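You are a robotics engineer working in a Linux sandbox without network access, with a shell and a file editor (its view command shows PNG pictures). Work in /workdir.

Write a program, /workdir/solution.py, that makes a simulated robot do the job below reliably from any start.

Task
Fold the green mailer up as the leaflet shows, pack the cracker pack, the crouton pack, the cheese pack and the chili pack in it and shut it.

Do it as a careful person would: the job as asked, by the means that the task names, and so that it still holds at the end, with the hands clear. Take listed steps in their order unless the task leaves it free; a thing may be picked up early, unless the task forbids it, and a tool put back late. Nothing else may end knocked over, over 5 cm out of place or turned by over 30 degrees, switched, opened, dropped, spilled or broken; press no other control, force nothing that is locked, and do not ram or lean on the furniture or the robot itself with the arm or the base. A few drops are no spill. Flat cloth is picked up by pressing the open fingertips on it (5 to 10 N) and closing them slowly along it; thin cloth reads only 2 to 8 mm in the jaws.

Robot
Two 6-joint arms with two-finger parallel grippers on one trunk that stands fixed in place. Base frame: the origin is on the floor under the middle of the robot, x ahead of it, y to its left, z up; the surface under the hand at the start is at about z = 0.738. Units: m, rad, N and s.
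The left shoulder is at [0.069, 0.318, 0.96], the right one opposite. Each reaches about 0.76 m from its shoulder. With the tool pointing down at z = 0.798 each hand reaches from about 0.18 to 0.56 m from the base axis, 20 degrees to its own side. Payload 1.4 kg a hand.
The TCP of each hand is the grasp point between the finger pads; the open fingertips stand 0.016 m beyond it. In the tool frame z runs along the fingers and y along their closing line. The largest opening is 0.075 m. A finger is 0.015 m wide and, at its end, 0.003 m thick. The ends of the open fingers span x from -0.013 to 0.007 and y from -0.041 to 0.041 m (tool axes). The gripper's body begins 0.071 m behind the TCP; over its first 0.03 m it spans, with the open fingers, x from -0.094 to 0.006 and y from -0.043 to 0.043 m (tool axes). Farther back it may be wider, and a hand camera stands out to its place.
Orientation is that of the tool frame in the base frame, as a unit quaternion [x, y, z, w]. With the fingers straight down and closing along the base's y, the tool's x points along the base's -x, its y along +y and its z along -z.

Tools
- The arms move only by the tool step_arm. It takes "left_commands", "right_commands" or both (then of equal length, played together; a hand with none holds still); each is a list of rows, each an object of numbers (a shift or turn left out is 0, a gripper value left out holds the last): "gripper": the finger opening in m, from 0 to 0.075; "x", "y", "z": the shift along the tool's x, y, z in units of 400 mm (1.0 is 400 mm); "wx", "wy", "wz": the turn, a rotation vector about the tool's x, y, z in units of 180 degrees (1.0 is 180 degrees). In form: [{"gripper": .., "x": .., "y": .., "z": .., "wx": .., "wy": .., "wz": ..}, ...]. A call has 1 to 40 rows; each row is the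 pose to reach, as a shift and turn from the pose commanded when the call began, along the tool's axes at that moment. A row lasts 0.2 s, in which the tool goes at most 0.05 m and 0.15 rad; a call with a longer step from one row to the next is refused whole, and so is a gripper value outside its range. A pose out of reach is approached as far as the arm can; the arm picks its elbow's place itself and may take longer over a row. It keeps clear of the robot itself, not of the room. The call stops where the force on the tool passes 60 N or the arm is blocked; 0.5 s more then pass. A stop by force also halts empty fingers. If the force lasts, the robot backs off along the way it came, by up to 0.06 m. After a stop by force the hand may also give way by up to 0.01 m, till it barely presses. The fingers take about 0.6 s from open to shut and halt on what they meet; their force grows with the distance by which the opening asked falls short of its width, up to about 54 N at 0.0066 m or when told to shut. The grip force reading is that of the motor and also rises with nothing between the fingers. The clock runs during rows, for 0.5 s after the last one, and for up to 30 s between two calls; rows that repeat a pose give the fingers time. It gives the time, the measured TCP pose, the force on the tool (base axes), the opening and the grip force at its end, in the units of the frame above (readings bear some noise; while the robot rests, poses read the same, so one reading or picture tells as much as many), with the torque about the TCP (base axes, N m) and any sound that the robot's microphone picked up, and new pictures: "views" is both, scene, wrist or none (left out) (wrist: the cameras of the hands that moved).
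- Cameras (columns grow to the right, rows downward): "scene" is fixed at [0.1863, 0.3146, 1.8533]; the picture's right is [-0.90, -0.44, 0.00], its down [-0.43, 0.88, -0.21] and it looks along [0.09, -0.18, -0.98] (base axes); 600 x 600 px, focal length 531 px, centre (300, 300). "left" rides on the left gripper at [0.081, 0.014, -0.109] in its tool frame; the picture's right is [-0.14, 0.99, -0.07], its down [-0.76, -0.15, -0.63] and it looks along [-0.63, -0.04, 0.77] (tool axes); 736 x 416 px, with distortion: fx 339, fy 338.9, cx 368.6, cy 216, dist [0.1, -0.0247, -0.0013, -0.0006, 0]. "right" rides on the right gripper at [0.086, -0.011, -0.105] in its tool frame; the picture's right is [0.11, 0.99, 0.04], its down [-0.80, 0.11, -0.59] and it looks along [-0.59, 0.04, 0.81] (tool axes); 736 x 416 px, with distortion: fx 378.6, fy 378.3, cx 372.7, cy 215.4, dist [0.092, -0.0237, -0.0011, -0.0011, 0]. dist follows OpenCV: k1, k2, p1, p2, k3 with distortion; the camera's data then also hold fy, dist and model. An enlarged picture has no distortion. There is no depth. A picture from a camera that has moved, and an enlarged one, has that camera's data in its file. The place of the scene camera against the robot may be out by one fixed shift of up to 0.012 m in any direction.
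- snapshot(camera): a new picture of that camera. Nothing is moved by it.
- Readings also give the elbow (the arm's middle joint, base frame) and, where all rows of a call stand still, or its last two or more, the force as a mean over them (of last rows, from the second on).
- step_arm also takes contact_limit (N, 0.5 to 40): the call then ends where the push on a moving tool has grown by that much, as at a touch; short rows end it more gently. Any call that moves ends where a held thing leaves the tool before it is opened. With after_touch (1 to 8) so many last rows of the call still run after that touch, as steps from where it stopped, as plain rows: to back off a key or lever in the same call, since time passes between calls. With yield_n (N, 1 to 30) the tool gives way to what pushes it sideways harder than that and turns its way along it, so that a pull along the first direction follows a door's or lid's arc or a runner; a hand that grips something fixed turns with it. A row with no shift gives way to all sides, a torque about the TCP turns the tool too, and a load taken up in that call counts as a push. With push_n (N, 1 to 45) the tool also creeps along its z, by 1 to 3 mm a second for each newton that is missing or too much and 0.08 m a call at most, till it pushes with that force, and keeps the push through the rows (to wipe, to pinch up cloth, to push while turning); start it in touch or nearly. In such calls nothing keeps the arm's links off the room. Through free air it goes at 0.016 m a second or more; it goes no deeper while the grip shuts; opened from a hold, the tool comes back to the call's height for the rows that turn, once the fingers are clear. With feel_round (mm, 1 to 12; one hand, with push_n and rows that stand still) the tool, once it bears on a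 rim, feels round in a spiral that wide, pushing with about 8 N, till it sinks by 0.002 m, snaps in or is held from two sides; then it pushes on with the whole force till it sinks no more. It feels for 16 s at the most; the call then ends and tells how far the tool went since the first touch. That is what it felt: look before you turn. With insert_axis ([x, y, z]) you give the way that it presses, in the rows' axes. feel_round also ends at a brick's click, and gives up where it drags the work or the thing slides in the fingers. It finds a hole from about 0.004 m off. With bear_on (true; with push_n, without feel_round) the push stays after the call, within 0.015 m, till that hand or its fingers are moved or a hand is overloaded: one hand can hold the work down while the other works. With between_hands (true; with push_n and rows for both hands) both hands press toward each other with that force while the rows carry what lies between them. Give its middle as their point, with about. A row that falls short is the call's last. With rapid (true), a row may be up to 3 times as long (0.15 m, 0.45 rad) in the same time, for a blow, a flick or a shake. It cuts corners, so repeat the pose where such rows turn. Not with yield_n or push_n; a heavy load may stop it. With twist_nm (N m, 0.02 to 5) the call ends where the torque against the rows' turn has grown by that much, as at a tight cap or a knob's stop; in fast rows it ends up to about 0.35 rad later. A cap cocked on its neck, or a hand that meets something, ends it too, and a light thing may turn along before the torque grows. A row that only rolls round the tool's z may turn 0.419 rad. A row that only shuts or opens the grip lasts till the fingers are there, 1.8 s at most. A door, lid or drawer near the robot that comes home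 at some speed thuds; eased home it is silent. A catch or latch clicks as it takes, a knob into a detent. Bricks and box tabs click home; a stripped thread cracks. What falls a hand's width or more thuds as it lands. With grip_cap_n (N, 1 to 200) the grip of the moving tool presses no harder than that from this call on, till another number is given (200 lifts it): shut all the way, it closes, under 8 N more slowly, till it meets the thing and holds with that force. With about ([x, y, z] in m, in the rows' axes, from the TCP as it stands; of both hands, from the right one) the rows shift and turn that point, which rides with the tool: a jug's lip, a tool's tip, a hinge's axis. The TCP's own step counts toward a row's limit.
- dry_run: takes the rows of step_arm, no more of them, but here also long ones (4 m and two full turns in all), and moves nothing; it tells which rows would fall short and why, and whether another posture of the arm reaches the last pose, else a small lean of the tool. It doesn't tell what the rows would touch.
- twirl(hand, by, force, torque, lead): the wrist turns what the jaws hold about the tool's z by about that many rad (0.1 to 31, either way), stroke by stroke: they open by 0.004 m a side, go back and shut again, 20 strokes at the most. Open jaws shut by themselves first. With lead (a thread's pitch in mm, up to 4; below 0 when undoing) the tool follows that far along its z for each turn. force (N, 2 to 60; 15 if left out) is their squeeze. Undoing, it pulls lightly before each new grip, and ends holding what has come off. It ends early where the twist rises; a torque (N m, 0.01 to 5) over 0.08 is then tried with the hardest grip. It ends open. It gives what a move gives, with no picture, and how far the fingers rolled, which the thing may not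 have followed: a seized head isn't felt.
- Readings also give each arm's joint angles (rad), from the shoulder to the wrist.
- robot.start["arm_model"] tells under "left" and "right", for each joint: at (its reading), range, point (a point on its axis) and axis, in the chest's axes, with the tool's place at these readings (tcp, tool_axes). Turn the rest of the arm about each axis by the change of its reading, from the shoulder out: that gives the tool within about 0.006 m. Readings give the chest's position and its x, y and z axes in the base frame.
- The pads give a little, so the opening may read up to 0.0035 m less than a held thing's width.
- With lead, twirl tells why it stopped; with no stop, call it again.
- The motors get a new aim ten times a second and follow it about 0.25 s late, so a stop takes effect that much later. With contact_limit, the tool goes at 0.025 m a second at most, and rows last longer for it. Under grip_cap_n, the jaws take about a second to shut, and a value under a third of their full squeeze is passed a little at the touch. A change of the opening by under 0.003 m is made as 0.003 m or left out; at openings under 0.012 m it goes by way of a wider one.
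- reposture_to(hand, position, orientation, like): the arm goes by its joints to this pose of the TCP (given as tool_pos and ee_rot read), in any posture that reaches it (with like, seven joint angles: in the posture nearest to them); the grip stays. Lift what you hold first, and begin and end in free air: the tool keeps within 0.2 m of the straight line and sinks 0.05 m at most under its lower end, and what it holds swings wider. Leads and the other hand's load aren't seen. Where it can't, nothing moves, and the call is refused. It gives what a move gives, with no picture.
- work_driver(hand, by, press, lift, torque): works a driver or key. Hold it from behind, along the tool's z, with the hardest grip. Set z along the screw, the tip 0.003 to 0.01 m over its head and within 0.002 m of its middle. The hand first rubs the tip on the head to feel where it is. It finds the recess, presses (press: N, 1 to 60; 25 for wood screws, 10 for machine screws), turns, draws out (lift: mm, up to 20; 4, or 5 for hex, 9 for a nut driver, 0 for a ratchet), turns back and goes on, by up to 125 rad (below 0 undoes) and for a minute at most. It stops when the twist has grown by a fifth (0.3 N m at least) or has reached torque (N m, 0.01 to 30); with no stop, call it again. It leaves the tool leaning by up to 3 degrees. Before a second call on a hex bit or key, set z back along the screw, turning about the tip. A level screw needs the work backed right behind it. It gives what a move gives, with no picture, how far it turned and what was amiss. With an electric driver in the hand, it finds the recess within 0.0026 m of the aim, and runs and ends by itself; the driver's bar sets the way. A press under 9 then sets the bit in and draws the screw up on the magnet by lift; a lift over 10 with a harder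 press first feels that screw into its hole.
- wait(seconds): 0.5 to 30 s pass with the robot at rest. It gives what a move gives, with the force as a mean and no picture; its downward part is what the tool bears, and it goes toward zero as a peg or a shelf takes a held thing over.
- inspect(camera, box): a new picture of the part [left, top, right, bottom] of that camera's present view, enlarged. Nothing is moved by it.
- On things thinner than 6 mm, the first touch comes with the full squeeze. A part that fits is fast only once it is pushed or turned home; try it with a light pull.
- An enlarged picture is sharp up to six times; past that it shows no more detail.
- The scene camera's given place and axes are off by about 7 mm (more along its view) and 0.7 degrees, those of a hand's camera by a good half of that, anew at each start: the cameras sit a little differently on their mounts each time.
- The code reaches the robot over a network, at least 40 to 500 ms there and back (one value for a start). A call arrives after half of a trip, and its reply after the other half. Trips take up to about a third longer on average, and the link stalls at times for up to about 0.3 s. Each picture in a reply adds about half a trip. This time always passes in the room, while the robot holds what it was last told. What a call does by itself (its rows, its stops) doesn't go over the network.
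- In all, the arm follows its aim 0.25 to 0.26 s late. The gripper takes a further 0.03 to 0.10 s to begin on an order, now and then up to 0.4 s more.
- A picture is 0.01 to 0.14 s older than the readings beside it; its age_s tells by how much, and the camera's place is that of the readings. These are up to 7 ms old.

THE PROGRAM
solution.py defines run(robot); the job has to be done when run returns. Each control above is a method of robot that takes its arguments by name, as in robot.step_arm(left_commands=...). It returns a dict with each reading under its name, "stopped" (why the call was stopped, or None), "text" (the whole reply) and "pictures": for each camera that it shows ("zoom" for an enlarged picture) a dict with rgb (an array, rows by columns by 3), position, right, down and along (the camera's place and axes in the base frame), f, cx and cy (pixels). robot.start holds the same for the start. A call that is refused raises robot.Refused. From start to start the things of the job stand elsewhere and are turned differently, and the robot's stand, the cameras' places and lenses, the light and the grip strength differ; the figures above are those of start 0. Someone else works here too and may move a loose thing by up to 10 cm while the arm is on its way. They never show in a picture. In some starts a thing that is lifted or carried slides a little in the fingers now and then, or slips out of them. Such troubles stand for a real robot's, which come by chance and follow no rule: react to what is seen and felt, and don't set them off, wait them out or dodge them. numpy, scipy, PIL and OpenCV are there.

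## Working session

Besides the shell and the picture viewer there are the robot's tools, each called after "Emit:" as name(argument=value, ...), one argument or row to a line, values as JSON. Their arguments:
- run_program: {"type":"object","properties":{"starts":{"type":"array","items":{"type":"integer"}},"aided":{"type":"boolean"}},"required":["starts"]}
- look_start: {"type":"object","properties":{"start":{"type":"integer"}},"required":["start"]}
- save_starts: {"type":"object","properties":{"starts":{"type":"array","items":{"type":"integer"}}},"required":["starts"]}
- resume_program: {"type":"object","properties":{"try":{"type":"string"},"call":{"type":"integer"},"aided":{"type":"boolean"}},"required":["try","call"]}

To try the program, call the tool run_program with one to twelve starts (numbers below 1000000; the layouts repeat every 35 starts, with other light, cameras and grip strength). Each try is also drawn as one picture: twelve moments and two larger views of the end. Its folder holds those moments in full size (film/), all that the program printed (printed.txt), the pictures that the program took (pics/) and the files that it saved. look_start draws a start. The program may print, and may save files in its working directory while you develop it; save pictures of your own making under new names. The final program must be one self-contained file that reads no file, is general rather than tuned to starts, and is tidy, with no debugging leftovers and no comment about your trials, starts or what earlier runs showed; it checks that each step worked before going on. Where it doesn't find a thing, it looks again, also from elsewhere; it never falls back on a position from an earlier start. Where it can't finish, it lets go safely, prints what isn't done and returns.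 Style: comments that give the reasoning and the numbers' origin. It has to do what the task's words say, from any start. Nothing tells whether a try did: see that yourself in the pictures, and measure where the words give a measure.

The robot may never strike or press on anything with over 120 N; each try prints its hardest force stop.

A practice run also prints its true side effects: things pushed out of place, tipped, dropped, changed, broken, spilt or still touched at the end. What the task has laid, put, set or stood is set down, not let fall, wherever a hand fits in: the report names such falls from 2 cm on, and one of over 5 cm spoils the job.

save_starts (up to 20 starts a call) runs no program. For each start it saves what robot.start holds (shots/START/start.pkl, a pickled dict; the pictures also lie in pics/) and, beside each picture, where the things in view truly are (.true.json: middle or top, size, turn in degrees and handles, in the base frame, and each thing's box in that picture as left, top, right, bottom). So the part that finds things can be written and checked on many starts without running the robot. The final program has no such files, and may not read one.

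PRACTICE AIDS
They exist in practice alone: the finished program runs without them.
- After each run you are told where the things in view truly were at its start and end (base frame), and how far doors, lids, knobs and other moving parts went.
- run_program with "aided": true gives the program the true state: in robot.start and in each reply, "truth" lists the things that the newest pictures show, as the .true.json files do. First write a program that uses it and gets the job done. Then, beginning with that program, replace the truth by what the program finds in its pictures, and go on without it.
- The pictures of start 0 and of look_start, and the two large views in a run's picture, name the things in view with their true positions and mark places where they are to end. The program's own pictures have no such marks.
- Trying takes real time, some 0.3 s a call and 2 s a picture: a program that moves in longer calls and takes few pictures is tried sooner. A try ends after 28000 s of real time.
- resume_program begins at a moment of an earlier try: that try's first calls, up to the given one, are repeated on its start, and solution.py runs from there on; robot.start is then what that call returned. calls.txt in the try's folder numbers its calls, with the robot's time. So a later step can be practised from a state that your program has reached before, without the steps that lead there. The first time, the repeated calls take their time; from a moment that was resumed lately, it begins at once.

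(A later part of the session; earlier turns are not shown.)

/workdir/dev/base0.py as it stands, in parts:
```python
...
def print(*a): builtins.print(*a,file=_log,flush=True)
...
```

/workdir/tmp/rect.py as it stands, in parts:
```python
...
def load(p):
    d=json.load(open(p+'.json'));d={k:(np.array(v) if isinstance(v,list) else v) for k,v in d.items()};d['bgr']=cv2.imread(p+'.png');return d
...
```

```bash
cd /workdir && cat src/d_fold.py; cat dev/hook.py; cat dev/build.py; cat dev/dry.py dev/dry_steps.py; cat dev/f1.py
```

```text
# ---------------------------------------------------------------- folding

class Crease:
    """The circle about a crease, in the mailer's frame: out along the flat panel, then up."""

    def __init__(self, centre, out, length, up=UP):
        self.centre, self.out, self.up = np.array(centre, float), np.array(out, float), up
        self.length = length

    def along(self, angle):
        return cos(angle) * self.out + sin(angle) * self.up

    def at(self, angle, radius, behind=0.0):
        return self.centre + radius * self.along(angle) - behind * self.along(angle + 90)

    def angle_of(self, point):
        way = point - self.centre
        return (heading((way @ self.out, way @ self.up)) + 90) % 360 - 90

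    def push(self, angle, radius):
        """The force that folds it this far. A crease takes 0.022 N mm per degree and mm of its
        length; past 10 degrees it yields, and only 0.45 of the rest is spring."""
        spring = min(angle, 10 + 0.45 * (angle - 10))
        return 0.022 * self.length * spring / radius * self.along(angle + 90)


class Folder(Bench):
    """Folds the tray. Card springs back by nearly half, so what has to stand by itself is
    folded well past its place; and the light blank is held down for every fold."""

    def look(self, sides=(LEFT, RIGHT), target=None, also=(), **ranges):
        """Measures where the mailer stands and the named creases, each within its range."""
        self.withdraw(target, sides)
        views = [self.rig.view(side) for side in sides]
        ranges = {name.replace("_", " "): span for name, span in ranges.items()}
        mailer = self.mailer
        for blurs in ((8, 4), (4, 2)):
            for name, (low, high) in ranges.items():
                mailer = mailer.scanned(views, [{name: a} for a in np.arange(low, high + 1, 3.0)], blurs[1])
            mailer = mailer.fitted(views, STANCE + tuple(ranges) + also, blurs)
        self.mailer = mailer
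        return views

    def hold_down(self, side, x, y):
        """Presses the board down at this point, the hand leaning out of the other's way."""
        aim = self.mailer.aim((x, y, BOARD + 2), ry(40 * side) @ downward(-90), pace=10)
        self.rig.go(side, aim.shifted(110 * UP, swing=True, pace=40), aim.shifted(12 * UP, pace=25),
                    replace(aim, force=-3 * UP), replace(aim, force=-16 * UP))

    def let_go(self, side, by=110 * UP):
        self.lift_off(side, by)
        self.withdraw(sides=[side])

    def prise(self, side, crease, radius, angle, axes):
        """Lifts a panel that lies (nearly) flat, so that it keeps a gap to get under.

        No finger fits under it: a fingertip pushes on its edge toward the crease and takes it up
        by friction, briskly, since the edge creeps off it."""
        def aim(angle, push, down=0, back=0, pace=15):
            tip = crease.at(angle, radius + back) + 3 * crease.out - start * UP
            return self.mailer.aim(tip, axes, crease.push(angle, radius) * bool(push)
                                   - push * crease.along(angle) - down * UP, pace=pace)

        start = crease.at(angle, radius)[2]
        before, touch = aim(angle, 0, 3, 14, 8), aim(angle, 5, 3, pace=8)
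        self.rig.go(side, before.shifted(90 * UP, force=0 * UP, swing=True, pace=40),
                    before.shifted(10 * UP, force=0 * UP, pace=25), before, before, touch, touch,
                    *[aim(a, 5) for a in np.linspace(angle + 6, 55, 6)], aim(55, 5))
        self.lift_off(side, self.mailer.axes @ (40 * crease.out + 40 * UP))

    def fold_over(self, side, crease, radius, angle, axes, goal, seconds):
        """Pushes a panel that stands off the table over to the goal and keeps it there."""
        def under(a, back=0):
            """The fingertip hangs past the panel's edge, which rests on the finger's side."""
            tip = crease.at(a, radius) + (4 + back) * crease.out - depth * UP
            grip = 4 * np.clip((45 - a) / 30, 0, 1)
            force = (crease.push(a - angle, radius) @ crease.along(a - angle + 90)) * crease.along(a + 90)
            return self.mailer.aim(tip, axes, (force - grip * crease.along(a)) * (not back), pace=10)

        def over(a, gain=1.0):
            return self.mailer.aim(crease.at(a, lever, 1.5 + 2.5 * sin(a)), axes,
                                   gain * crease.push(a, lever), pace=8)

        lever = radius - 16
        depth = min(crease.at(angle, radius)[2], 16)
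        before = under(angle, 16)
        self.rig.go(side, before.shifted(80 * UP, swing=True, pace=40),
                    before.shifted(10 * UP, pace=25), before, before,
                    *map(under, np.arange(angle, 85, 10)),
                    *[over(a, 0.8) for a in np.linspace(95, goal, 6)])
        # The arm is a soft spring, so the force is trimmed till the fingertip is where it belongs.
        gain = 0.8
        for _ in range(2 + seconds // 2):
            reached = crease.angle_of(self.mailer.local(self.arms[side].place()[0]))
            lag = np.radians(crease.angle_of(self.mailer.local(over(goal).tip)) - reached) * lever
            gain = np.clip(gain + 0.3 * lag / np.linalg.norm(crease.push(goal, lever)), 0, 2.2)
            self.rig.go(side, *[over(goal, gain)] * 5)
        self.rig.go(side, *[over(a, gain * share) for a, share in ((goal - 20, 0.6), (100, 0.2))],
                    under(70, 12), under(70, 20).shifted(50 * UP, pace=30))

    def stand_up(self, name, side, crease, radius, axes, holds, wanted, goals, seconds):
        """Folds a flat panel till it stands at the wanted angle by itself."""
        goal, held = goals[0], None
        for _ in range(9):
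            angle = self.mailer[name]
            if angle >= wanted:
                break
            spot = holds[angle > 4]
            if spot != held:
                if held:
                    self.lift_off(-side, 60 * UP)
                self.hold_down(-side, *spot[:2])
                held = spot
            crease.centre = np.where(crease.out + UP, crease.centre, spot[2])
            if angle > 4:
                if angle > 60:
                    goal = min(goal + 1.6 * (wanted + 3 - angle), goals[1])
                self.fold_over(side, crease, radius, angle, axes, goal, seconds)
            else:
                self.prise(side, crease, radius, max(angle, 0), axes)
            self.look([side], **{name: (0, 110)})
        self.let_go(-side)
        if self.mailer[name] < wanted - 10:
            raise Trouble(f"the {name} won't stand up")

    def front_wall(self):
        # Past 135 degrees its ears would meet the flat side walls; there it is kept, and creeps.
        self.stand_up("front wall", LEFT, Crease((0, -64, 1.5), (0, -1, 0), 200), 62.4,
                      downward(180), {False: (25, 45, 22), True: (70, 30, -30)}, 79, (134, 137), 24)

    def back_ear(self, side):
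        spot = (-45 * side, 90, 90)
        self.stand_up(SIDE_NAME[side] + " back ear", side, Crease((100 * side, 0, 1.5), (side, 0, 0), 59),
                      59.5, downward(-90), {False: spot, True: spot}, 80, (152, 172), 0)

    def front_ear(self, side):
        """One finger sweeps the ear in; the jaws then squeeze it toward the standing wall."""
        name, goal = SIDE_NAME[side] + " front ear", 152

        def aim(out, inward, grip, up=22, push=0, pace=10):
            wall = Crease((side * (100 + out), -64, 1.5), (0, -1, 0), 200)
            angle = self.mailer["front wall"]
            # Leaning outward by 43 degrees sets the fingers' sloping edge upright.
            axes = rx(90 - angle) @ ry(43 * side) @ downward(90 - 90 * side)
            return self.mailer.aim(wall.at(angle, up, -inward), axes, (-side * push, 0, 0),
                                   grip=grip, pace=pace)

        self.hold_down(-side, -30 * side, 10)
        for _ in range(4):
            squeezed = aim(-40, 8, BOARD - 40 * np.tan(np.radians(goal)), push=1.5)
            start = -28 if self.mailer[name] < 45 else 0
            self.rig.go(side, replace(aim(35, start, 0, 110), swing=True, pace=40),
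                        aim(28, start, 0, pace=20), aim(20, 8, 0), aim(15, 8, 36), aim(15, 8, 36),
                        aim(-28, 8, 36, push=1.5), replace(squeezed, grip=30), *[squeezed] * 12,
                        aim(-28, 8, 36), aim(35, 8, 36, pace=15), aim(45, 0, 36, 110, pace=30))
            self.look([side], also=("front wall",), **{name: (0, 120)})
            if self.mailer[name] >= 80:
                break
            if self.mailer[name] > 60:
                goal = min(goal + 1.6 * (83 - self.mailer[name]), 172)
        self.let_go(-side)
        if self.mailer[name] < 70:
            raise Trouble(f"the {name} won't stay folded in")

    def back_wall(self):
        """The right hand raises the back wall by its ear, and stays there holding the box.

        With its ears in, this wall can't be folded past upright, so it stands only while held."""
        crease = Crease((100 + 40 * cos(self.mailer["right back ear"]), 64, 1.5), (0, 1, 0), 200)

        def aim(angle, lean, press=0, **more):
            # The grip's middle is 57 mm from the crease, 52 degrees ahead of the wall.
            axes = rx(lean) @ downward(-90)
            force = np.linalg.norm(crease.push(angle, 57)) * crease.along(angle + 142) - press * UP
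            return self.mailer.aim(crease.at(angle + 52, 57) + 10 * axes[:, 2], axes, force,
                                   **{"pace": 8, **more})

        lean = next((a for a in range(0, 30, 5) if self.arms[RIGHT].margin(aim(0, a)) > 0.15), 30)
        self.hold_down(LEFT, -35, 30)
        start = aim(0, lean, grip=34)
        self.rig.go(RIGHT, start.shifted(90 * UP, swing=True, pace=40), replace(start, pace=15), start)
        # Lightly gripped, the ear turns in the fingers while the wall is still easy to move.
        self.rig.go(RIGHT, aim(0, lean), grip_cap_n=5)
        self.rig.go(RIGHT, *[aim(a, lean) for a in np.linspace(8, 45 + lean, 6)])
        self.rig.go(RIGHT, aim(45 + lean, lean), grip_cap_n=30)
        crease.centre[0] = 100
        self.rig.go(RIGHT, *[aim(a, a - 45) for a in np.linspace(50 + lean, 91, 6)], aim(91, 46, 10))
        self.let_go(LEFT, self.mailer.axes @ (0, 0, 110))

    def side_wall(self, side):
        """Raises the outer wall, rolls the inner one over the ears and squeezes its tabs home."""
        outer, top, inner = (f"{SIDE_NAME[side]} {part}" for part in ("outer wall", "wall top", "inner wall"))

        def aim(out, up, grip=48, tilt=0, force=(0, 0), pace=10):
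            """The inner finger's tip at this distance out from the floor's crease."""
            axes = ry(tilt * side) @ rx(32) @ downward(-90)      # leaning clear of the lid
            tip = np.array([side * (103.2 + out), -3, up]) - side * grip / 2 * axes[:, 1]
            return self.mailer.aim(tip, axes, (-side * force[0], 0, -force[1]), grip=grip, pace=pace)

        self.prise(side, Crease((170 * side, 10, 1.5), (side, 0, 0), 64), 64, 0, downward(-90))
        self.look([side], **{inner: (0, 60)})
        self.rig.go(side, replace(aim(150, 80, 0), swing=True, pace=40), aim(150, 5, 0, pace=20),
                    aim(128, 5, 0, force=(1, 0)), aim(112, 22, 0, force=(1, 0)),
                    aim(60, 25, 0, force=(1.5, 0)), *[aim(5, 42, 0, force=(3, 0))] * 15)
        self.rig.go(side, aim(5, 42, force=(3, 0)), aim(-8, 82, force=(2, 0), tilt=10),
                    aim(-30, 80, tilt=20, force=(2, 1.5)), aim(-35, 62, tilt=20, force=(1.5, 2.5)))
        self.rig.go(side, aim(-34, 30, tilt=10, force=(2, 2.5)))
        self.rig.go(side, aim(-20, 22, 24, force=(2, 1)), aim(-8, 20, 10, force=(2, 1)))
        self.rig.go(side, replace(self.arms[side].aim, grip=0), grip_cap_n=30)


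# ---------------- dev hooks
import pickle, base64, zlib, builtins, time, traceback, sys
np.set_printoptions(precision=1,suppress=True,linewidth=200)
_log=open('log.txt','w')
def log(*a): builtins.print(*a,file=_log,flush=True)
ABBR=lambda n:''.join(w[0] for w in n.split())
class Proxy:
    def __init__(s,r,n=0):
        s.r=r;s.start=r.start;s.Refused=r.Refused;s.n=n;s.T={};s.fresh=[];s.take(r.start)
    def take(s,r):
        s.last=r if 'left_tool_pos' in r else s.last
        t=r.get('truth')
        if t:
            if isinstance(t,dict): t=t.get('things',t)
            for x in t: s.T[x['name']]=x
            s.fresh=[x['name'] for x in t]
    def __getattr__(s,name):
        def f(**k):
            s.n+=1
            try: r=getattr(s.r,name)(**k)
            except s.Refused as e: log('   > REFUSED',s.n,name,str(e)[:150]); raise
            s.take(r)
            if name in('step_arm','reposture_to'):
                for l in r['text'].split('\n'):
                    if l.strip() and not l.startswith(('t:','left_','right_','chest','left joints','right joints')): log('   >',s.n,l[:130])
            return r
        return f
def truth(job,tag=''):
    T=PX.T;m=job.mailer
    o='%s #%d t=%.0f est(%.1f %.1f %.1f) '%(tag,PX.n,PX.last['t'],m['x'],m['y'],m['yaw'])
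    if 'green mailer' in PX.fresh: t=T['green mailer'];o+='d(%.1f %.1f %.1f %.1f) tilt%g '%(t['centre'][0]*1000-m['x'],t['centre'][1]*1000-m['y'],t['foot_top_z'][0]*1000-m['z'],wrap(t['yaw']-m['yaw']),t['tilt'])
    for n in list(PANELS)[1:]:
        k='green mailer '+n;t=T[k]['now'] if k in PX.fresh else None
        if abs(m[n])>1 or abs(t or 0)>1: o+='%s=%s/%.0f '%(ABBR(n),'?' if t is None else '%.0f'%t,m[n])
    log(o)
def hand(job,side,tag=''):
    a=job.arms[side];p,R=a.place();m=job.mailer
    log('  ',tag,a.name[0],'tip',m.local(p),'off',(p-a.aim.tip)@m.axes,'F',np.array(PX.last[a.name+'_ft_force'])@m.axes,'w %.1f'%a.width)
def zoom(job,P=(0,0,40),size=380):
    if not hasattr(job,'_cam'): job._cam=job.rig.overview()
    v=job._cam;p=job.mailer.at(*P);u=v.pixels(p);h=min(size*v.lens[0,0]/((p-v.position)@v.axes[:,2])/2,299);u=np.clip(u,h,600-h)
    PX.inspect(camera='scene',box=[int(u[0]-h),int(u[1]-h),int(u[0]+h),int(u[1]+h)])
def plain(o):
    if isinstance(o,Thing): return ('T',type(o).__name__,dict(o))
    if isinstance(o,View): return ('O','View',dict(lens=o.lens,position=o.position,axes=o.axes))
    if isinstance(o,(Aim,Arm,Table)): return ('O',type(o).__name__,{k:plain(v) for k,v in vars(o).items() if k!='grid'})
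    if isinstance(o,list): return [plain(x) for x in o]
    if isinstance(o,dict): return {k:plain(v) for k,v in o.items()}
    return o
def unplain(o):
    if isinstance(o,tuple) and len(o)==3 and isinstance(o[0],str):
        c=globals()[o[1]]
        if o[0]=='T': return c(o[2])
        x=c.__new__(c);vars(x).update(unplain(o[2]));return x
    if isinstance(o,list): return [unplain(x) for x in o]
    if isinstance(o,dict): return {k:unplain(v) for k,v in o.items()}
    return o
def check(job,name):
    job.rig.wait(.5)
    pickle.dump((PX.n,plain({k:v for k,v in vars(job).items() if k not in('rig','batches')})),open('ck_%s.pkl'%name,'wb'));truth(job,'CK '+name)
def begin(robot,cls):
    global PX
    n,d=pickle.loads(zlib.decompress(base64.b64decode(STATE))) if STATE else (0,None)
    PX=Proxy(robot,n);job=cls(PX)
    if d:
        vars(job).update(unplain(d));job.rig.arms=job.arms;job.table.grid=table_grid(job.mailer['z'])
    return job
_move=Rig.move
def _m(self,paths,**o):
    for s,p in paths.items():
        g=[self.arms[s].margin(a) for a in p]
        if min(g)<0: log('   > LIMIT',PX.n+1,SIDE_NAME[s],np.argmin(g),np.degrees(self.arms[s].command(p[int(np.argmin(g))])),sys._getframe(2).f_code.co_name)
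    return _move(self,paths,**o)
Rig.move=_m
def overlay(thing,views,name):
    ims=[]
    for v in views:
        d=thing.draw(v);x=v.rgb[...,::-1].copy();x[(d==1)&(v.mask<.5)&(v.known>0)]=(0,0,255);x[(d==0)&(v.mask>.5)&(v.known>0)]=(255,0,0);ims.append(x)
    H=max(i.shape[0] for i in ims);cv2.imwrite('ov_%03d_%s.jpg'%(PX.n,name),np.hstack([np.pad(i,((0,H-i.shape[0]),(0,0),(0,0))) for i in ims]))
def tablemap(job,goal):
    t=job.table;x=np.dstack([t.top*120]*3).astype(np.uint8)
    x[panel_at(job.mailer.local(t.grid))>=0]=(0,160,0);x[panel_at(goal.local(t.grid))>=0]+=np.uint8((100,0,0))
    a=t.grid@t.ahead;x[(abs(a-t.edge)<3)|(abs(a-t.leaflet)<3)]=(0,255,255)
    for p in job.packs: l=abs(p.local(t.grid));x[(l[...,0]<p['length']/2)&(l[...,1]<p['width']/2)]=(0,0,255)
    cv2.imwrite('map.png',x.transpose(1,0,2)[::-1,::-1])
    log('table yaw',t.yaw,'edge %.0f leaflet %.0f'%(t.edge,t.leaflet),'goal',goal['x'],goal['y'],goal['yaw'],'packs',[np.array([p[k] for k in('x','y','yaw','length','width')]).round() for p in job.packs])
def run(robot):
    job=begin(robot,Job if 'Job' in globals() else Bench);t=time.time()
    try: main(job)
    except Exception: log(traceback.format_exc())
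    log('real',round(time.time()-t),'cpu',round(time.process_time()))
import sys,glob,base64,zlib,pickle
# build.py final | build.py exp [run checkpoint]
src=''.join(open(f).read() for f in sorted(glob.glob('src/*.py')))
if sys.argv[1]!='final':
    st=None
    if len(sys.argv)>2:
        r=glob.glob('runs/'+sys.argv[2]+'*')[0];b=open(r+'/ck_%s.pkl'%sys.argv[3],'rb').read();st=base64.b64encode(zlib.compress(b)).decode();print(r,'call',pickle.loads(b)[0])
    src+='STATE=%r\n'%st+open('dev/hook.py').read()+open('dev/%s.py'%sys.argv[1]).read()
open('solution.py','w').write(src.rstrip()+'\n');compile(src,'solution.py','exec')
"""offline: python3 dev/dry.py x y yaw [steps]  -> joint margins and clearances per move"""
import glob,sys
exec(''.join(open(f).read() for f in sorted(glob.glob('src/*.py'))))
from scipy.spatial import cKDTree
np.set_printoptions(precision=0,suppress=True,linewidth=200)
def cyl(a,b,r,n=10):
    d=(b-a)/np.linalg.norm(b-a);u=np.cross(d,[.3,.5,.8]);u/=np.linalg.norm(u);v=np.cross(d,u)
    return np.array([p+r*(u*np.cos(t)+v*np.sin(t)) for p in np.linspace(a,b,int(np.linalg.norm(b-a)/12)+2) for t in np.arange(n)*2*np.pi/n])
def body(arm,q,g):
    tip,R,_=arm.chain(q);P={}
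    f=[]
    for z in np.arange(0,88,4.):
        x0=np.interp(z,[0,54,68,88],[-5,-55,-93,-93]);t=np.interp(z,[0,27,70],[2.5,6,23])
        f+=[(x,s*(g/2+y),-z) for x in np.linspace(x0,6,int((6-x0)/6)+2) for y in(0,t) for s in(-1,1)]
    f=np.array(f);P['tip']=tip+f[f[:,2]>-25]@R.T;P['finger']=tip+f[f[:,2]<=-25]@R.T
    P['rail']=tip+np.array([(x,y,z) for x in np.linspace(-97,6,12) for y in np.linspace(-43,43,10) for z in(-87,-104)])@R.T
    w=tip-R@WRIST_TO_TIP;c=tip+R@CAMERA
    P['cam']=np.r_[cyl(c-R[:,0]*15,c+R[:,0]*15,20),cyl(c-R[:,0]*100,c,6,4)]
    A=turn([0,0,q[0]]);W=A@turn([0,sum(q[1:4]),0]);j=w-W[:,2]*WRIST_LINK;a=q[1]+q[2]-ELBOW_BEND;e=j-FOREARM*(A[:,0]*np.sin(a)+UP*np.cos(a))
    P['wrist']=np.r_[cyl(w+R[:,2]*80,w-R[:,2]*30,29),cyl(w,w-W[:,0]*80,32),cyl(w,j,33),cyl(j-W[:,1]*38,j+W[:,1]*38,32)];P['arm']=cyl(j,e,33)
    return P
def cloud(m):
    G=np.argwhere(PANEL_MAP[::2,::2]>=0)[:,::-1]*2.-350;G=np.c_[G,0*G[:,0]];L=panel_at(G);F=list(m.frames().values())
    return np.array([F[l][0]@p+F[l][1] for p,l in zip(G,L)]),L
class Fake:
    Refused=KeyError
    start={h+k:v for h,y in(('left',.3),('right',-.3)) for k,v in(('_tool_pos',[.3,y,.96]),('_ee_rot',[0,1,0,0]),('_width',.075))}
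class DryRig(Rig):
    quiet=False;worst=9
    def anchor(s,side): pass
    def wait(s,t): pass
    def move(s,paths,**o):
        C,L=cloud(job.mailer);T=cKDTree(C);near={};mg=9;aa=(999,)
        for i in range(max(map(len,paths.values()))):
            pairs=[(s.arms[k],p[min(i,len(p)-1)]) for k,p in paths.items()];n=min(max(a.rows_to(x) for a,x in pairs),5)
            for a,x in pairs:
                if a.margin(x)<mg: mg=a.margin(x);q=a.command(x);mj=(a.name[0],i,int(np.minimum(q-JOINT_LOW,JOINT_HIGH-q).argmin()))
            for k in range(1,n+1 if not s.quiet else 0):
                for a,x in pairs:
                    p,R=a.between(x,k/n);a.qc=a.solve(p+R@TCP_TO_TIP,R);keep=a.aim
                    a.aim=replace(keep,force=0*UP);p,R=a.between(replace(x,force=0*UP),k/n);a.aim=keep
                    for part,P in body(a,a.solve(p+R@TCP_TO_TIP,R),x.grip).items():
                        if part=='tip' and not x.swing: continue
                        d,j=T.query(P,distance_upper_bound=15);c=[(d.min(),list(PANELS)[L[j[d.argmin()]]])] if d.min()<15 else []
                        c+=[((P[:,2]-job.mailer['z']).min(),'table'),(np.max([P[:,0]-160,P[:,2]-890,840-P[:,2]],0).min(),'chest')]
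                        for dd,w in c:
                            if dd<12: key=a.name[0]+' '+part+'~'+w;near[key]=min(near.get(key,(99,)),(round(dd),i))
                B=[body(a,getattr(a,'qc',a.read),a.aim.grip) for a in s.arms.values()]
                aa=min(aa,(round(min(200,cKDTree(np.concatenate(list(B[0].values()))).query(np.concatenate(list(B[1].values())),distance_upper_bound=70)[0].min())),i))
            for a,x in pairs: a.aim=replace(x,swing=False);a.read=a.command(replace(x,force=0*UP));a.width=max(x.grip,job.fakew)
        s.worst=min(s.worst,mg);f=sys._getframe(1);f=f.f_back if f.f_code.co_name=='go' else f
        if mg<.08 or near or aa[0]<70: print('  ',f.f_code.co_name,('MARGIN %.2f %s'%(mg,mj))*int(mg<.08),('ARMS %d@%d'%aa)*int(aa[0]<70) if not s.quiet else '','; '.join('%s %d@%d'%(k,*v) for k,v in near.items()))
        return True
exec(open('dev/dry_steps.py').read())
Rig=DryRig
job=Folder(Fake());job.fakew=0;job.mailer=Mailer(x=float(sys.argv[1]),y=float(sys.argv[2]),z=740,yaw=float(sys.argv[3]));job.rig.quiet='q' in sys.argv[4:]
def look(sides=(LEFT,RIGHT),target=None,also=(),**r):
    for n in r: job.mailer[n]=25 if job.mailer[n]<4 and 'front ear' not in n else 84
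    job.withdraw(target,sides)
job.look=look;job.withdraw();M=lambda **k:job.mailer.update({n.replace('_',' '):v for n,v in k.items()})
for s in('job.front_wall()','job.front_ear(LEFT)','job.front_ear(RIGHT)','job.back_ear(LEFT)','job.back_ear(RIGHT)','job.back_wall()','M(back_wall=90)','job.side_wall(LEFT)'):
    print(s);exec(s)
def main(job):
    job.survey();truth(job,'survey');tablemap(job,job.workplace());check(job,'survey')
    fa=job.find_again;nb=job.nudge_blank
    def f(self): fa();truth(job,'found')
    def n(self,p,w,ps): log('push',p,w,'expect %.0f %.0f %.1f'%(ps[-1]['x'],ps[-1]['y'],ps[-1]['yaw']));nb(p,w,ps)
    Bench.find_again=f;Bench.nudge_blank=n
    sp=Bench.sight_pack
    def sp2(self,p,side): r=sp(self,p,side);log('pack',PX.n,r,np.array([p[k] for k in('x','y','yaw','length','width')]));return r
    Bench.sight_pack=sp2
    job.lay_out()
    for b in job.batches:
        E=np.array([np.r_[v.position+v.axes@p,np.degrees(turn_of(v.axes@A@(b[0][0].axes@b[0][2]).T))*10] for v,p,A in b]);log(len(b),E.std(0))
    job.withdraw();check(job,'laid')
```

```bash
cd /workdir && ls runs runs/018_start8 runs/018_start8/film tmp pics | head -120; cat runs/018_start8/log.txt | tail -20; cat dev/mont.py
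```

```text
pics:

runs:
002_start0
003_start3
004_start3
005_start19
006_start19
007_start19
008_start19
009_start19
010_start19
011_start19
012_start19
013_start19
014_start19
015_start10
016_start10
017_start10
018_start8

runs/018_start8:
calls.txt
ck_laid.pkl
ck_survey.pkl
film
film.png
log.txt
map.png
pics
printed.txt
solution.py

runs/018_start8/film:
00_0s.png
01_20s.png
02_34s.png
03_57s.png
04_79s.png
05_92s.png
06_105s.png
07_130s.png
08_158s.png
09_191s.png
10_220s.png
11_248s.png

tmp:
batch.pkl
col.py
fit.py
g.py
geo.py
m.png
m0.png
m12.png
m6.png
pnp.py
r.png
rect.py
rect2.py
t1.py
t2.py
t3.py
t4.py
z.png
survey #49 t=79 est(376.5 177.7 -50.4) d(-2.5 0.3 -3.4 0.4) tilt0 
table yaw -4 edge 208 leaflet 704 goal 365 0 -90 packs [array([469., 562.,  53., 118.,  65.]), array([578., 530., 180.,  75.,  70.]), array([ 362., -102.,   90.,   75.,   55.]), array([ 418., -300.,   90.,   90.,   45.])]
CK survey #50 t=82 est(376.5 177.7 -50.4) d(-2.5 0.3 -3.4 0.4) tilt0 
pack 53 True [ 364.6 -100.2   85.2   74.3   44. ]
found #64 t=108 est(377.2 176.5 -50.8) d(-3.2 1.5 -3.4 0.8) tilt0 
push [205.   59.5   0. ] [ 0.2 -1.   0. ] expect 337 168 -71.6
found #70 t=124 est(332.7 171.6 -70.1) d(-3.7 -0.6 -3.4 0.1) tilt0 
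push [-87.7 278.    0. ] [ 1.  -0.2  0. ] expect 326 152 -89.6
found #76 t=141 est(329.7 141.9 -88.3) d(-2.7 0.1 -3.4 0.3) tilt0 
pack 79 True [ 417.7 -283.3   88.6   51.6   36.5]
pack 81 True [ 417.1 -282.    88.3   52.1   36.7]
found #92 t=170 est(329.8 141.2 -88.2) d(-2.8 0.8 -3.4 0.2) tilt0 
push [-233.8    0.     0. ] [1.  0.2 0. ] expect 370 1 -87.6
found #98 t=185 est(366.4 2.9 -86.9) d(-1.4 0.1 -3.4 0.9) tilt0 
16 [0.7 0.7 0.6 0.8 1.  0.9]
12 [0.5 0.8 0.5 1.  1.2 1.3]
CK laid #127 t=248 est(366.6 2.0 -86.8) d(-1.6 1.0 -3.1 0.8) tilt0 
real 224 cpu 25
import sys,glob,cv2,numpy as np
# usage: mont.py run pattern cols size [slice]
run=sorted(glob.glob('runs/*'))[-1] if sys.argv[1]=='-' else glob.glob('runs/'+sys.argv[1]+'*')[0]
f=sorted(glob.glob(run+'/'+sys.argv[2]));cols=int(sys.argv[3]);s=int(sys.argv[4])
if len(sys.argv)>5: f=eval('f['+sys.argv[5]+']') if ':' in sys.argv[5] else [f[int(i)] for i in sys.argv[5].split(',')]
ims=[]
for x in f:
    im=cv2.imread(x);im=cv2.resize(im,(s,int(s*im.shape[0]/im.shape[1])),interpolation=cv2.INTER_AREA)
    cv2.putText(im,x.split('/')[-1][:-4],(3,14),0,.5,(0,0,0),3);cv2.putText(im,x.split('/')[-1][:-4],(3,14),0,.5,(0,255,255),1);ims.append(im)
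H=max(i.shape[0] for i in ims);ims=[np.pad(i,((0,H-i.shape[0]),(0,0),(0,0))) for i in ims]
while len(ims)%cols: ims.append(0*ims[0])
cv2.imwrite('tmp/z.png',np.vstack([np.hstack(ims[i:i+cols]) for i in range(0,len(ims),cols)]));print(run,len(f))
```

View /workdir/start0/pics/000_scene.png

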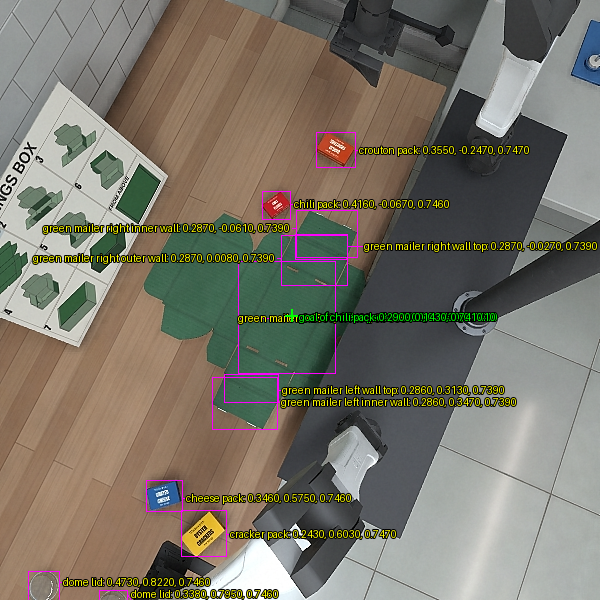

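```bash
cd /workdir && ls runs/002_start0/pics runs/003_start3/pics | head -40; python3 - <<'E'
import json
d=json.load(open('shots/0/pics/000_scene.true.json'))
d=d.get('things',d) if isinstance(d,dict) else d
for x in d: print(json.dumps(x)[:400])
E
```

```text
runs/002_start0/pics:
000_left.json
000_left.png
000_right.json
000_right.png
000_scene.json
000_scene.png
001_zoom.json
001_zoom.png
002_zoom.json
002_zoom.png
003_zoom.json
003_zoom.png
004_zoom.json
004_zoom.png
005_zoom.json
005_zoom.png
006_zoom.json
006_zoom.png

runs/003_start3/pics:
000_left.json
000_left.png
000_right.json
000_right.png
000_scene.json
000_scene.png
001_zoom.json
001_zoom.png
002_zoom.json
002_zoom.png
003_zoom.json
003_zoom.png
004_zoom.json
004_zoom.png
005_zoom.json
005_zoom.png
006_zoom.json
006_zoom.png
{"name": "green mailer", "centre": [0.286, 0.143, 0.739], "size": [0.206, 0.128, 0.003], "yaw": -90.0, "tilt": 0, "foot_top_z": [0.738, 0.741], "box": [238, 261, 335, 373]}
{"name": "cracker pack", "centre": [0.243, 0.603, 0.747], "size": [0.073, 0.047, 0.018], "yaw": -112.0, "tilt": 0, "foot_top_z": [0.738, 0.755], "box": [181, 510, 226, 556]}
{"name": "green mailer inside", "top": [0.29, 0.143, 0.741], "size": [0.162, 0.101], "yaw": -90.0}
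{"name": "crouton pack", "centre": [0.355, -0.247, 0.747], "size": [0.073, 0.047, 0.018], "yaw": -5.0, "tilt": 0, "foot_top_z": [0.738, 0.755], "box": [316, 132, 355, 167]}
{"name": "cheese pack", "centre": [0.346, 0.575, 0.746], "size": [0.059, 0.041, 0.017], "yaw": -138.0, "tilt": 0, "foot_top_z": [0.738, 0.755], "box": [146, 480, 182, 511]}
{"name": "chili pack", "centre": [0.416, -0.067, 0.746], "size": [0.052, 0.036, 0.017], "yaw": -116.0, "tilt": 0, "foot_top_z": [0.738, 0.755], "box": [262, 191, 290, 219]}
{"name": "dome lid", "centre": [0.338, 0.795, 0.746], "size": [0.056, 0.056, 0.017], "yaw": 132.0, "tilt": 0, "foot_top_z": [0.738, 0.755], "box": [99, 590, 127, 600]}
{"name": "wooden taster spoon", "centre": [0.215, 0.905, 0.785], "size": [0.02, 0.003, 0.077], "yaw": -88.0, "tilt": 1, "foot_top_z": [0.747, 0.823]}
{"name": "green mailer right inner wall", "centre": [0.287, -0.061, 0.739], "handles": [[0.287, -0.085, 0.739]], "moves": "turns", "axis": [-1.0, 0.0, 0.0], "pivot": [0.287, -0.03, 0.739], "now": 0.0, "shut_open": [90.0, 0.0], "box": [296, 210, 357, 257]}
{"name": "wooden taster spoon", "centre": [0.212, 0.953, 0.785], "size": [0.02, 0.003, 0.077], "yaw": -88.0, "tilt": 0, "foot_top_z": [0.747, 0.823]}
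{"name": "green mailer left inner wall", "centre": [0.286, 0.347, 0.739], "handles": [[0.286, 0.37, 0.739]], "moves": "turns", "axis": [1.0, 0.0, 0.0], "pivot": [0.286, 0.316, 0.739], "now": 0.0, "shut_open": [90.0, 0.0], "box": [212, 377, 277, 429]}
{"name": "green mailer right wall top", "centre": [0.287, -0.027, 0.739], "moves": "turns", "axis": [-1.0, 0.0, 0.0], "pivot": [0.287, -0.023, 0.739], "now": 0.0, "shut_open": [90.0, 0.0], "box": [295, 234, 347, 259]}
{"name": "green mailer left wall top", "centre": [0.286, 0.313, 0.739], "moves": "turns", "axis": [1.0, 0.0, 0.0], "pivot": [0.286, 0.309, 0.739], "now": 0.0, "shut_open": [90.0, 0.0], "box": [224, 374, 278, 402]}
{"name": "spoon holder", "centre": [0.211, 0.977, 0.749], "size": [0.194, 0.058, 0.021], "yaw": -88.0, "tilt": 0, "foot_top_z": [0.738, 0.759]}
{"name": "dome lid", "centre": [0.473, 0.822, 0.746], "size": [0.056, 0.056, 0.017], "yaw": 85.0, "tilt": 0, "foot_top_z": [0.738, 0.755], "box": [28, 571, 59, 600]}
{"name": "green mailer right outer wall", "centre": [0.287, 0.008, 0.739], "moves": "turns", "axis": [-1.0, 0.0, 0.0], "pivot": [0.287, 0.04, 0.739], "now": 0.0, "shut_open": [90.0, 0.0], "box": [281, 235, 347, 285]}
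```

```bash
cd /workdir && python3 dev/mont.py 002 'pics/*zoom.png' 3 420
```

```text
runs/002_start0 6
```

View /workdir/tmp/z.png

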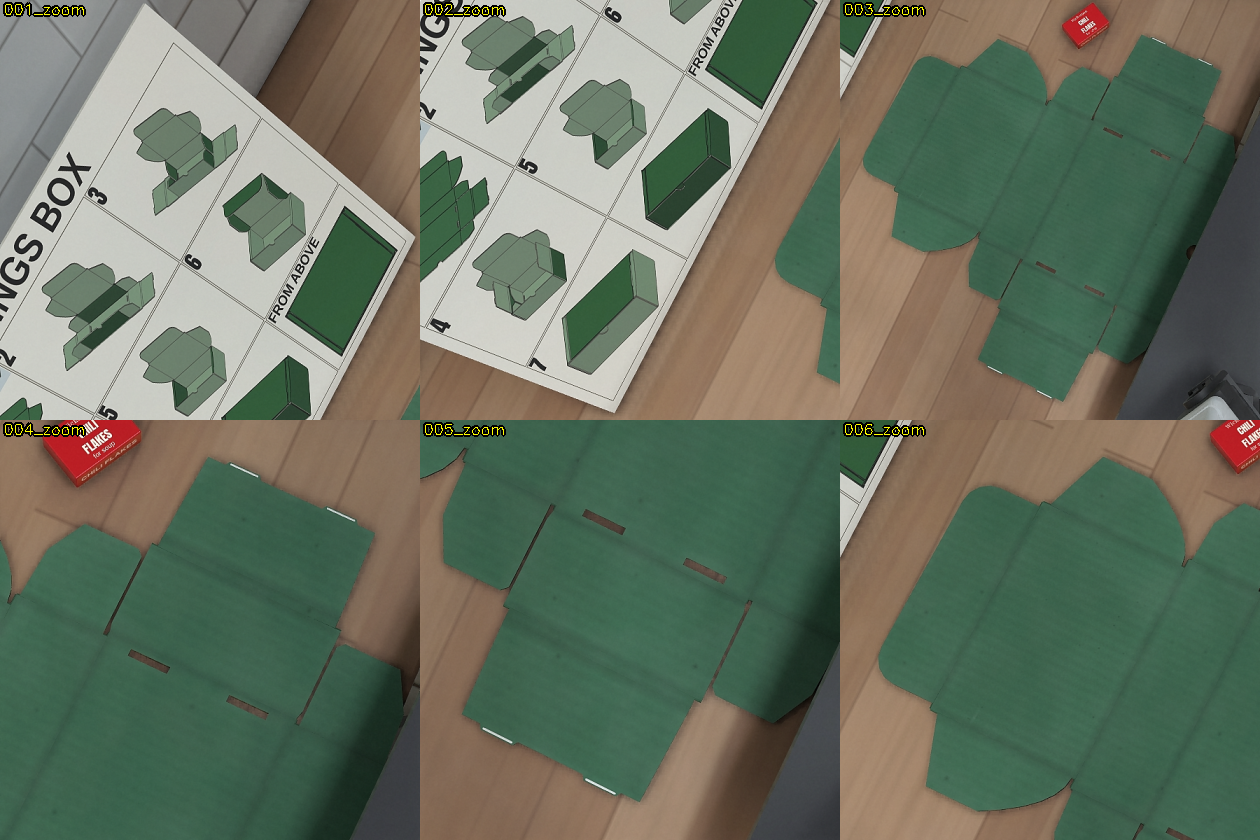

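```bash
cd /workdir && sed -i "s/Job if 'Job' in globals() else Bench/Job if 'Job' in globals() else Folder/" dev/hook.py && time python3 dev/dry.py 367 2 -87; cat dev/e4.py dev/e6.py
```

```text
job.front_wall()
   prise  ARMS 11@4 
   lift_off  ARMS 25@0 
   withdraw  ARMS 68@0 
   fold_over  ARMS 66@15 
   fold_over  ARMS 66@0 
   fold_over  ARMS 66@0 
   fold_over  ARMS 66@0 
   fold_over  ARMS 66@0 
   fold_over  ARMS 66@0 
   fold_over  ARMS 66@0 
   fold_over  ARMS 66@0 
   fold_over  ARMS 66@0 
   fold_over  ARMS 66@0 
   fold_over  ARMS 66@0 
   fold_over  ARMS 66@0 
   fold_over  ARMS 66@0 
   fold_over  ARMS 66@0 
   fold_over  ARMS 66@0 
   fold_over  ARMS 69@0 
job.front_ear(LEFT)
   front_ear   l finger~left front ear 1@2; l finger~front wall 4@7
job.front_ear(RIGHT)
   front_ear   r finger~right front ear 1@2; r finger~front wall 4@7
job.back_ear(LEFT)
job.back_ear(RIGHT)
   hold_down   l finger~left back ear 0@1; l rail~left back ear 7@2
   lift_off   l finger~left back ear 0@1; l rail~left back ear 7@0
job.back_wall()
   hold_down   l finger~left back ear 1@2; l rail~left back ear 3@2
   back_wall MARGIN 0.08 ('r', 0, 3)  
   back_wall   r finger~right back ear 4@0
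   back_wall   r finger~right back ear 6@0
   back_wall   r finger~right front ear 5@5
   lift_off   l finger~left back ear 1@0; l rail~left back ear 3@0
M(back_wall=90)
job.side_wall(LEFT)
   side_wall   l finger~left inner wall 1@2; l finger~left front ear 6@5
   side_wall   l finger~left front ear 6@0
   side_wall   l finger~left front ear 0@1
   side_wall   l finger~left front ear 1@0
def run(robot):
    b=Bot(robot); o,B=boxframe(b)
    W=lambda x,y,z:o+B@np.array([x,y,z])/1000
    Rr=B@Ry(45)@Rz(90)@DOWN
    b.go(right=[(W(20,40,100),Rr,0),(W(20,40,35),Rr,0),withF('right',W(10,40,3),Rr,(0,0,-3)),withF('right',W(10,40,3),Rr,(0,0,-16))],left=[(W(-60,-140,100),DOWN,0)]); b.show('right')
    Rl=B@DOWN
    def L(y,z,F=(0,0,0)): return withF('left',W(10,y,z),Rl,B@F)
    now=lambda:b.T['green mailer front wall']['now']
    def lift(tgt,f,log=True):
        a0=np.radians(now()); y0=-64-63*np.cos(a0); z0=max(0,63*np.sin(a0)-8)
        b.go(left=[L(y0-12,60),L(y0-12,z0+8)])
        if z0==0:
            b.go(left=[L(y0-12,z0,(0,0,-3))]*2+[L(y0-3,z0,(0,f,-3))]*3,step=.005); b.show('left','at edge'); out=[]
            for a in np.radians([3,6,10,15,20,30,40,50,60,70,80,90]):
                if a>np.radians(tgt)+1e-6: break
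                b.go(left=[L(-67-63*np.cos(a),63*np.sin(a),(0,f*np.cos(a)+2*np.sin(a),-f*np.sin(a)+2*np.cos(a)))],step=.004); out.append((now(),*(B.T@b.last['left_ft_force']).round(1)[1:].tolist()))
                if a>.2 and now()<2: break
            print(out)
        else:
            path=[L(y0-12,z0)]+[L(-67-63*np.cos(a),max(z0,63*np.sin(min(a,1.0))-8),(0,2,0)) for a in np.linspace(a0,np.radians(min(tgt,70)),8)] if a0<1.2 else [L(-100,80),L(-100,45)]
            if tgt>70: path+=[L(-64-45*np.cos(a)-4*np.sin(a),45*np.sin(a)-4*np.cos(a),(0,3*np.sin(a),3*np.cos(a))) for a in np.radians(np.linspace(75,tgt,6))]
            b.go(left=path,step=.006)
        b.show('left','at%d'%tgt); b.ang(); top=now()
        p,R=b.pose('left')
        b.go(left=[(p+B@[0,-.01,.01],R),(p+B@[0,-.04,.02],R),L(-150,max(60,(p-o)[2]*1000))],step=.01); a=now(); b.take(robot.wait(seconds=5)); print('   top',top,'released',a,'5s',now())
        return top
    best=None
    for tilt,f in((0,8),(10,8),(-10,8),(20,8),(0,12)):
        o,B=boxframe(b); Rl=B@Rx(tilt)@DOWN; print('== tilt',tilt,f)
        if lift(15,f)>8 and best is None: best=(tilt,f)
        if now()>6: break
    if best:
      for tgt in(40,60,90,90,110,130,150,170,170):
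        o,B=boxframe(b); Rl=B@Rx(best[0])@DOWN; lift(tgt,best[1])
    b.take(robot.wait(seconds=30)); b.ang('   35s')
    b.zoom(W(0,-60,30),.3); b.ang()
def run(robot):
    b=Bot(robot); o,B=boxframe(b)
    W=lambda x,y,z:o+B@np.array([x,y,z])/1000
    Rr=B@Ry(45)@Rz(90)@DOWN
    b.go(right=[(W(20,40,100),Rr,0),(W(20,40,35),Rr,0),withF('right',W(10,40,3),Rr,(0,0,-3)),withF('right',W(10,40,3),Rr,(0,0,-16))],left=[(W(-60,-140,100),DOWN,0)]); b.show('right')
    Rl=B@DOWN;XX=10
    def L(y,z,F=(0,0,0)): return withF('left',W(XX,y,z),Rl,B@F)
    now=lambda:b.T['green mailer front wall']['now']
    def lift(tgt,f,log=True):
        a0=np.radians(now()); y0=-64-63*np.cos(a0); z0=max(0,63*np.sin(a0)-8)
        b.go(left=[L(y0-12,60),L(y0-12,z0+8)])
        if z0==0:
            b.go(left=[L(y0-12,z0,(0,0,-3))]*2+[L(y0-3,z0,(0,f,-3))]*3,step=.005); b.show('left','at edge'); out=[]
            for a in np.radians([3,6,10,15,20,30,40,50,60,70,80,90]):
                if a>np.radians(tgt)+1e-6: break
                b.go(left=[L(-67-63*np.cos(a),63*np.sin(a),(0,f*np.cos(a)+2*np.sin(a),-f*np.sin(a)+2*np.cos(a)))],step=.004); out.append((now(),*(B.T@b.last['left_ft_force']).round(1)[1:].tolist()))
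                if a>.2 and now()<2: break
            print(out)
        else:
            path=[L(y0-12,z0)]+[L(-67-63*np.cos(a),max(z0,63*np.sin(min(a,1.0))-8),(0,2,0)) for a in np.linspace(a0,np.radians(min(tgt,70)),8)] if a0<1.2 else [L(-100,80),L(-100,45)]
            if tgt>70: path+=[L(-64-45*np.cos(a)-4*np.sin(a),45*np.sin(a)-4*np.cos(a),(0,3*np.sin(a),3*np.cos(a))) for a in np.radians(np.linspace(75,tgt,6))]
            b.go(left=path,step=.006)
        b.show('left','at%d'%tgt); b.ang(); top=now()
        p,R=b.pose('left')
        b.go(left=[(p+B@[0,-.01,.01],R),(p+B@[0,-.04,.02],R),L(-150,max(60,(p-o)[2]*1000))],step=.01); a=now(); b.take(robot.wait(seconds=5)); print('   top',top,'released',a,'5s',now())
        return top

    for k in range(3):
        if lift(60,8)>40: break
    b.go(right=[withF('right',W(10,40,3),Rr),withF('right',W(20,40,30),Rr),withF('right',W(85,20,30),Rr),withF('right',W(85,20,3),Rr,(0,0,-3)),withF('right',W(85,20,3),Rr,(0,0,-16))])
    XX=-25
    def face(a,r=48,f=3): a=np.radians(a); return L(-64-r*np.cos(a)-4*np.sin(a),r*np.sin(a)-3*np.cos(a),(0,f*np.sin(a),f*np.cos(a)))
    def rel(tag):
        top=now(); b.go(left=[L(-80,70),L(-140,60)],step=.01); print(tag,'top',top,'rest',now())
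    for w in(1,30):
        b.go(left=[L(-140,12),L(-110,25),face(75),face(95)],step=.006); b.take(robot.wait(seconds=w)); rel('hold %d'%w)
    out=[]
    b.go(left=[L(-130,35)])
    for y in(-115,-105,-95,-85,-75,-65,-55,-65,-75,-85,-95,-105,-115):
        b.go(left=[L(y,35)]*6); e=B.T@(b.pose('left')[0]-b.cmd['left'][0])*1000; out.append((now(),round(e[1],1),round((B.T@b.last['left_ft_force'])[1],1)))
    print(np.array(out).T)
    b.go(left=[face(75),face(95),face(115),face(125)],step=.006)
    def down(a,f=7): a=np.radians(a); return L(-64-48*np.cos(a)-4*np.sin(a),48*np.sin(a)-3*np.cos(a),(0,1,-f))
    b.go(left=[down(128)])
    for a in(135,145,155,165,180):
        o,B=boxframe(b); Rl=B@DOWN
        if a>135: b.go(left=[L(-100,48),face(90),face(110),face(125)],step=.006)
        b.go(left=[down(x) for x in np.linspace(130,a,4)],step=.004); b.ang(); b.show('left'); rel('over %d'%a); b.ang()
    b.take(robot.wait(seconds=30)); b.ang('   30s')
    for a in(70,50,30):
        o,B=boxframe(b); Rl=B@DOWN; t=np.radians(a)
        b.go(left=[L(-100,80),L(-15,80),L(-15,45),L(-55,45),L(-60-48*np.cos(t),48*np.sin(t),(0,-3*np.sin(t),-3*np.cos(t)))],step=.01); top=now()
        b.go(left=[L(-50,55),L(-30,80)],step=.01); print('reverse',top,'rest',now())
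    b.zoom(W(0,-60,30),.3); b.ang()
real	0m18.969s
user	0m18.846s
sys	0m0.150s
```

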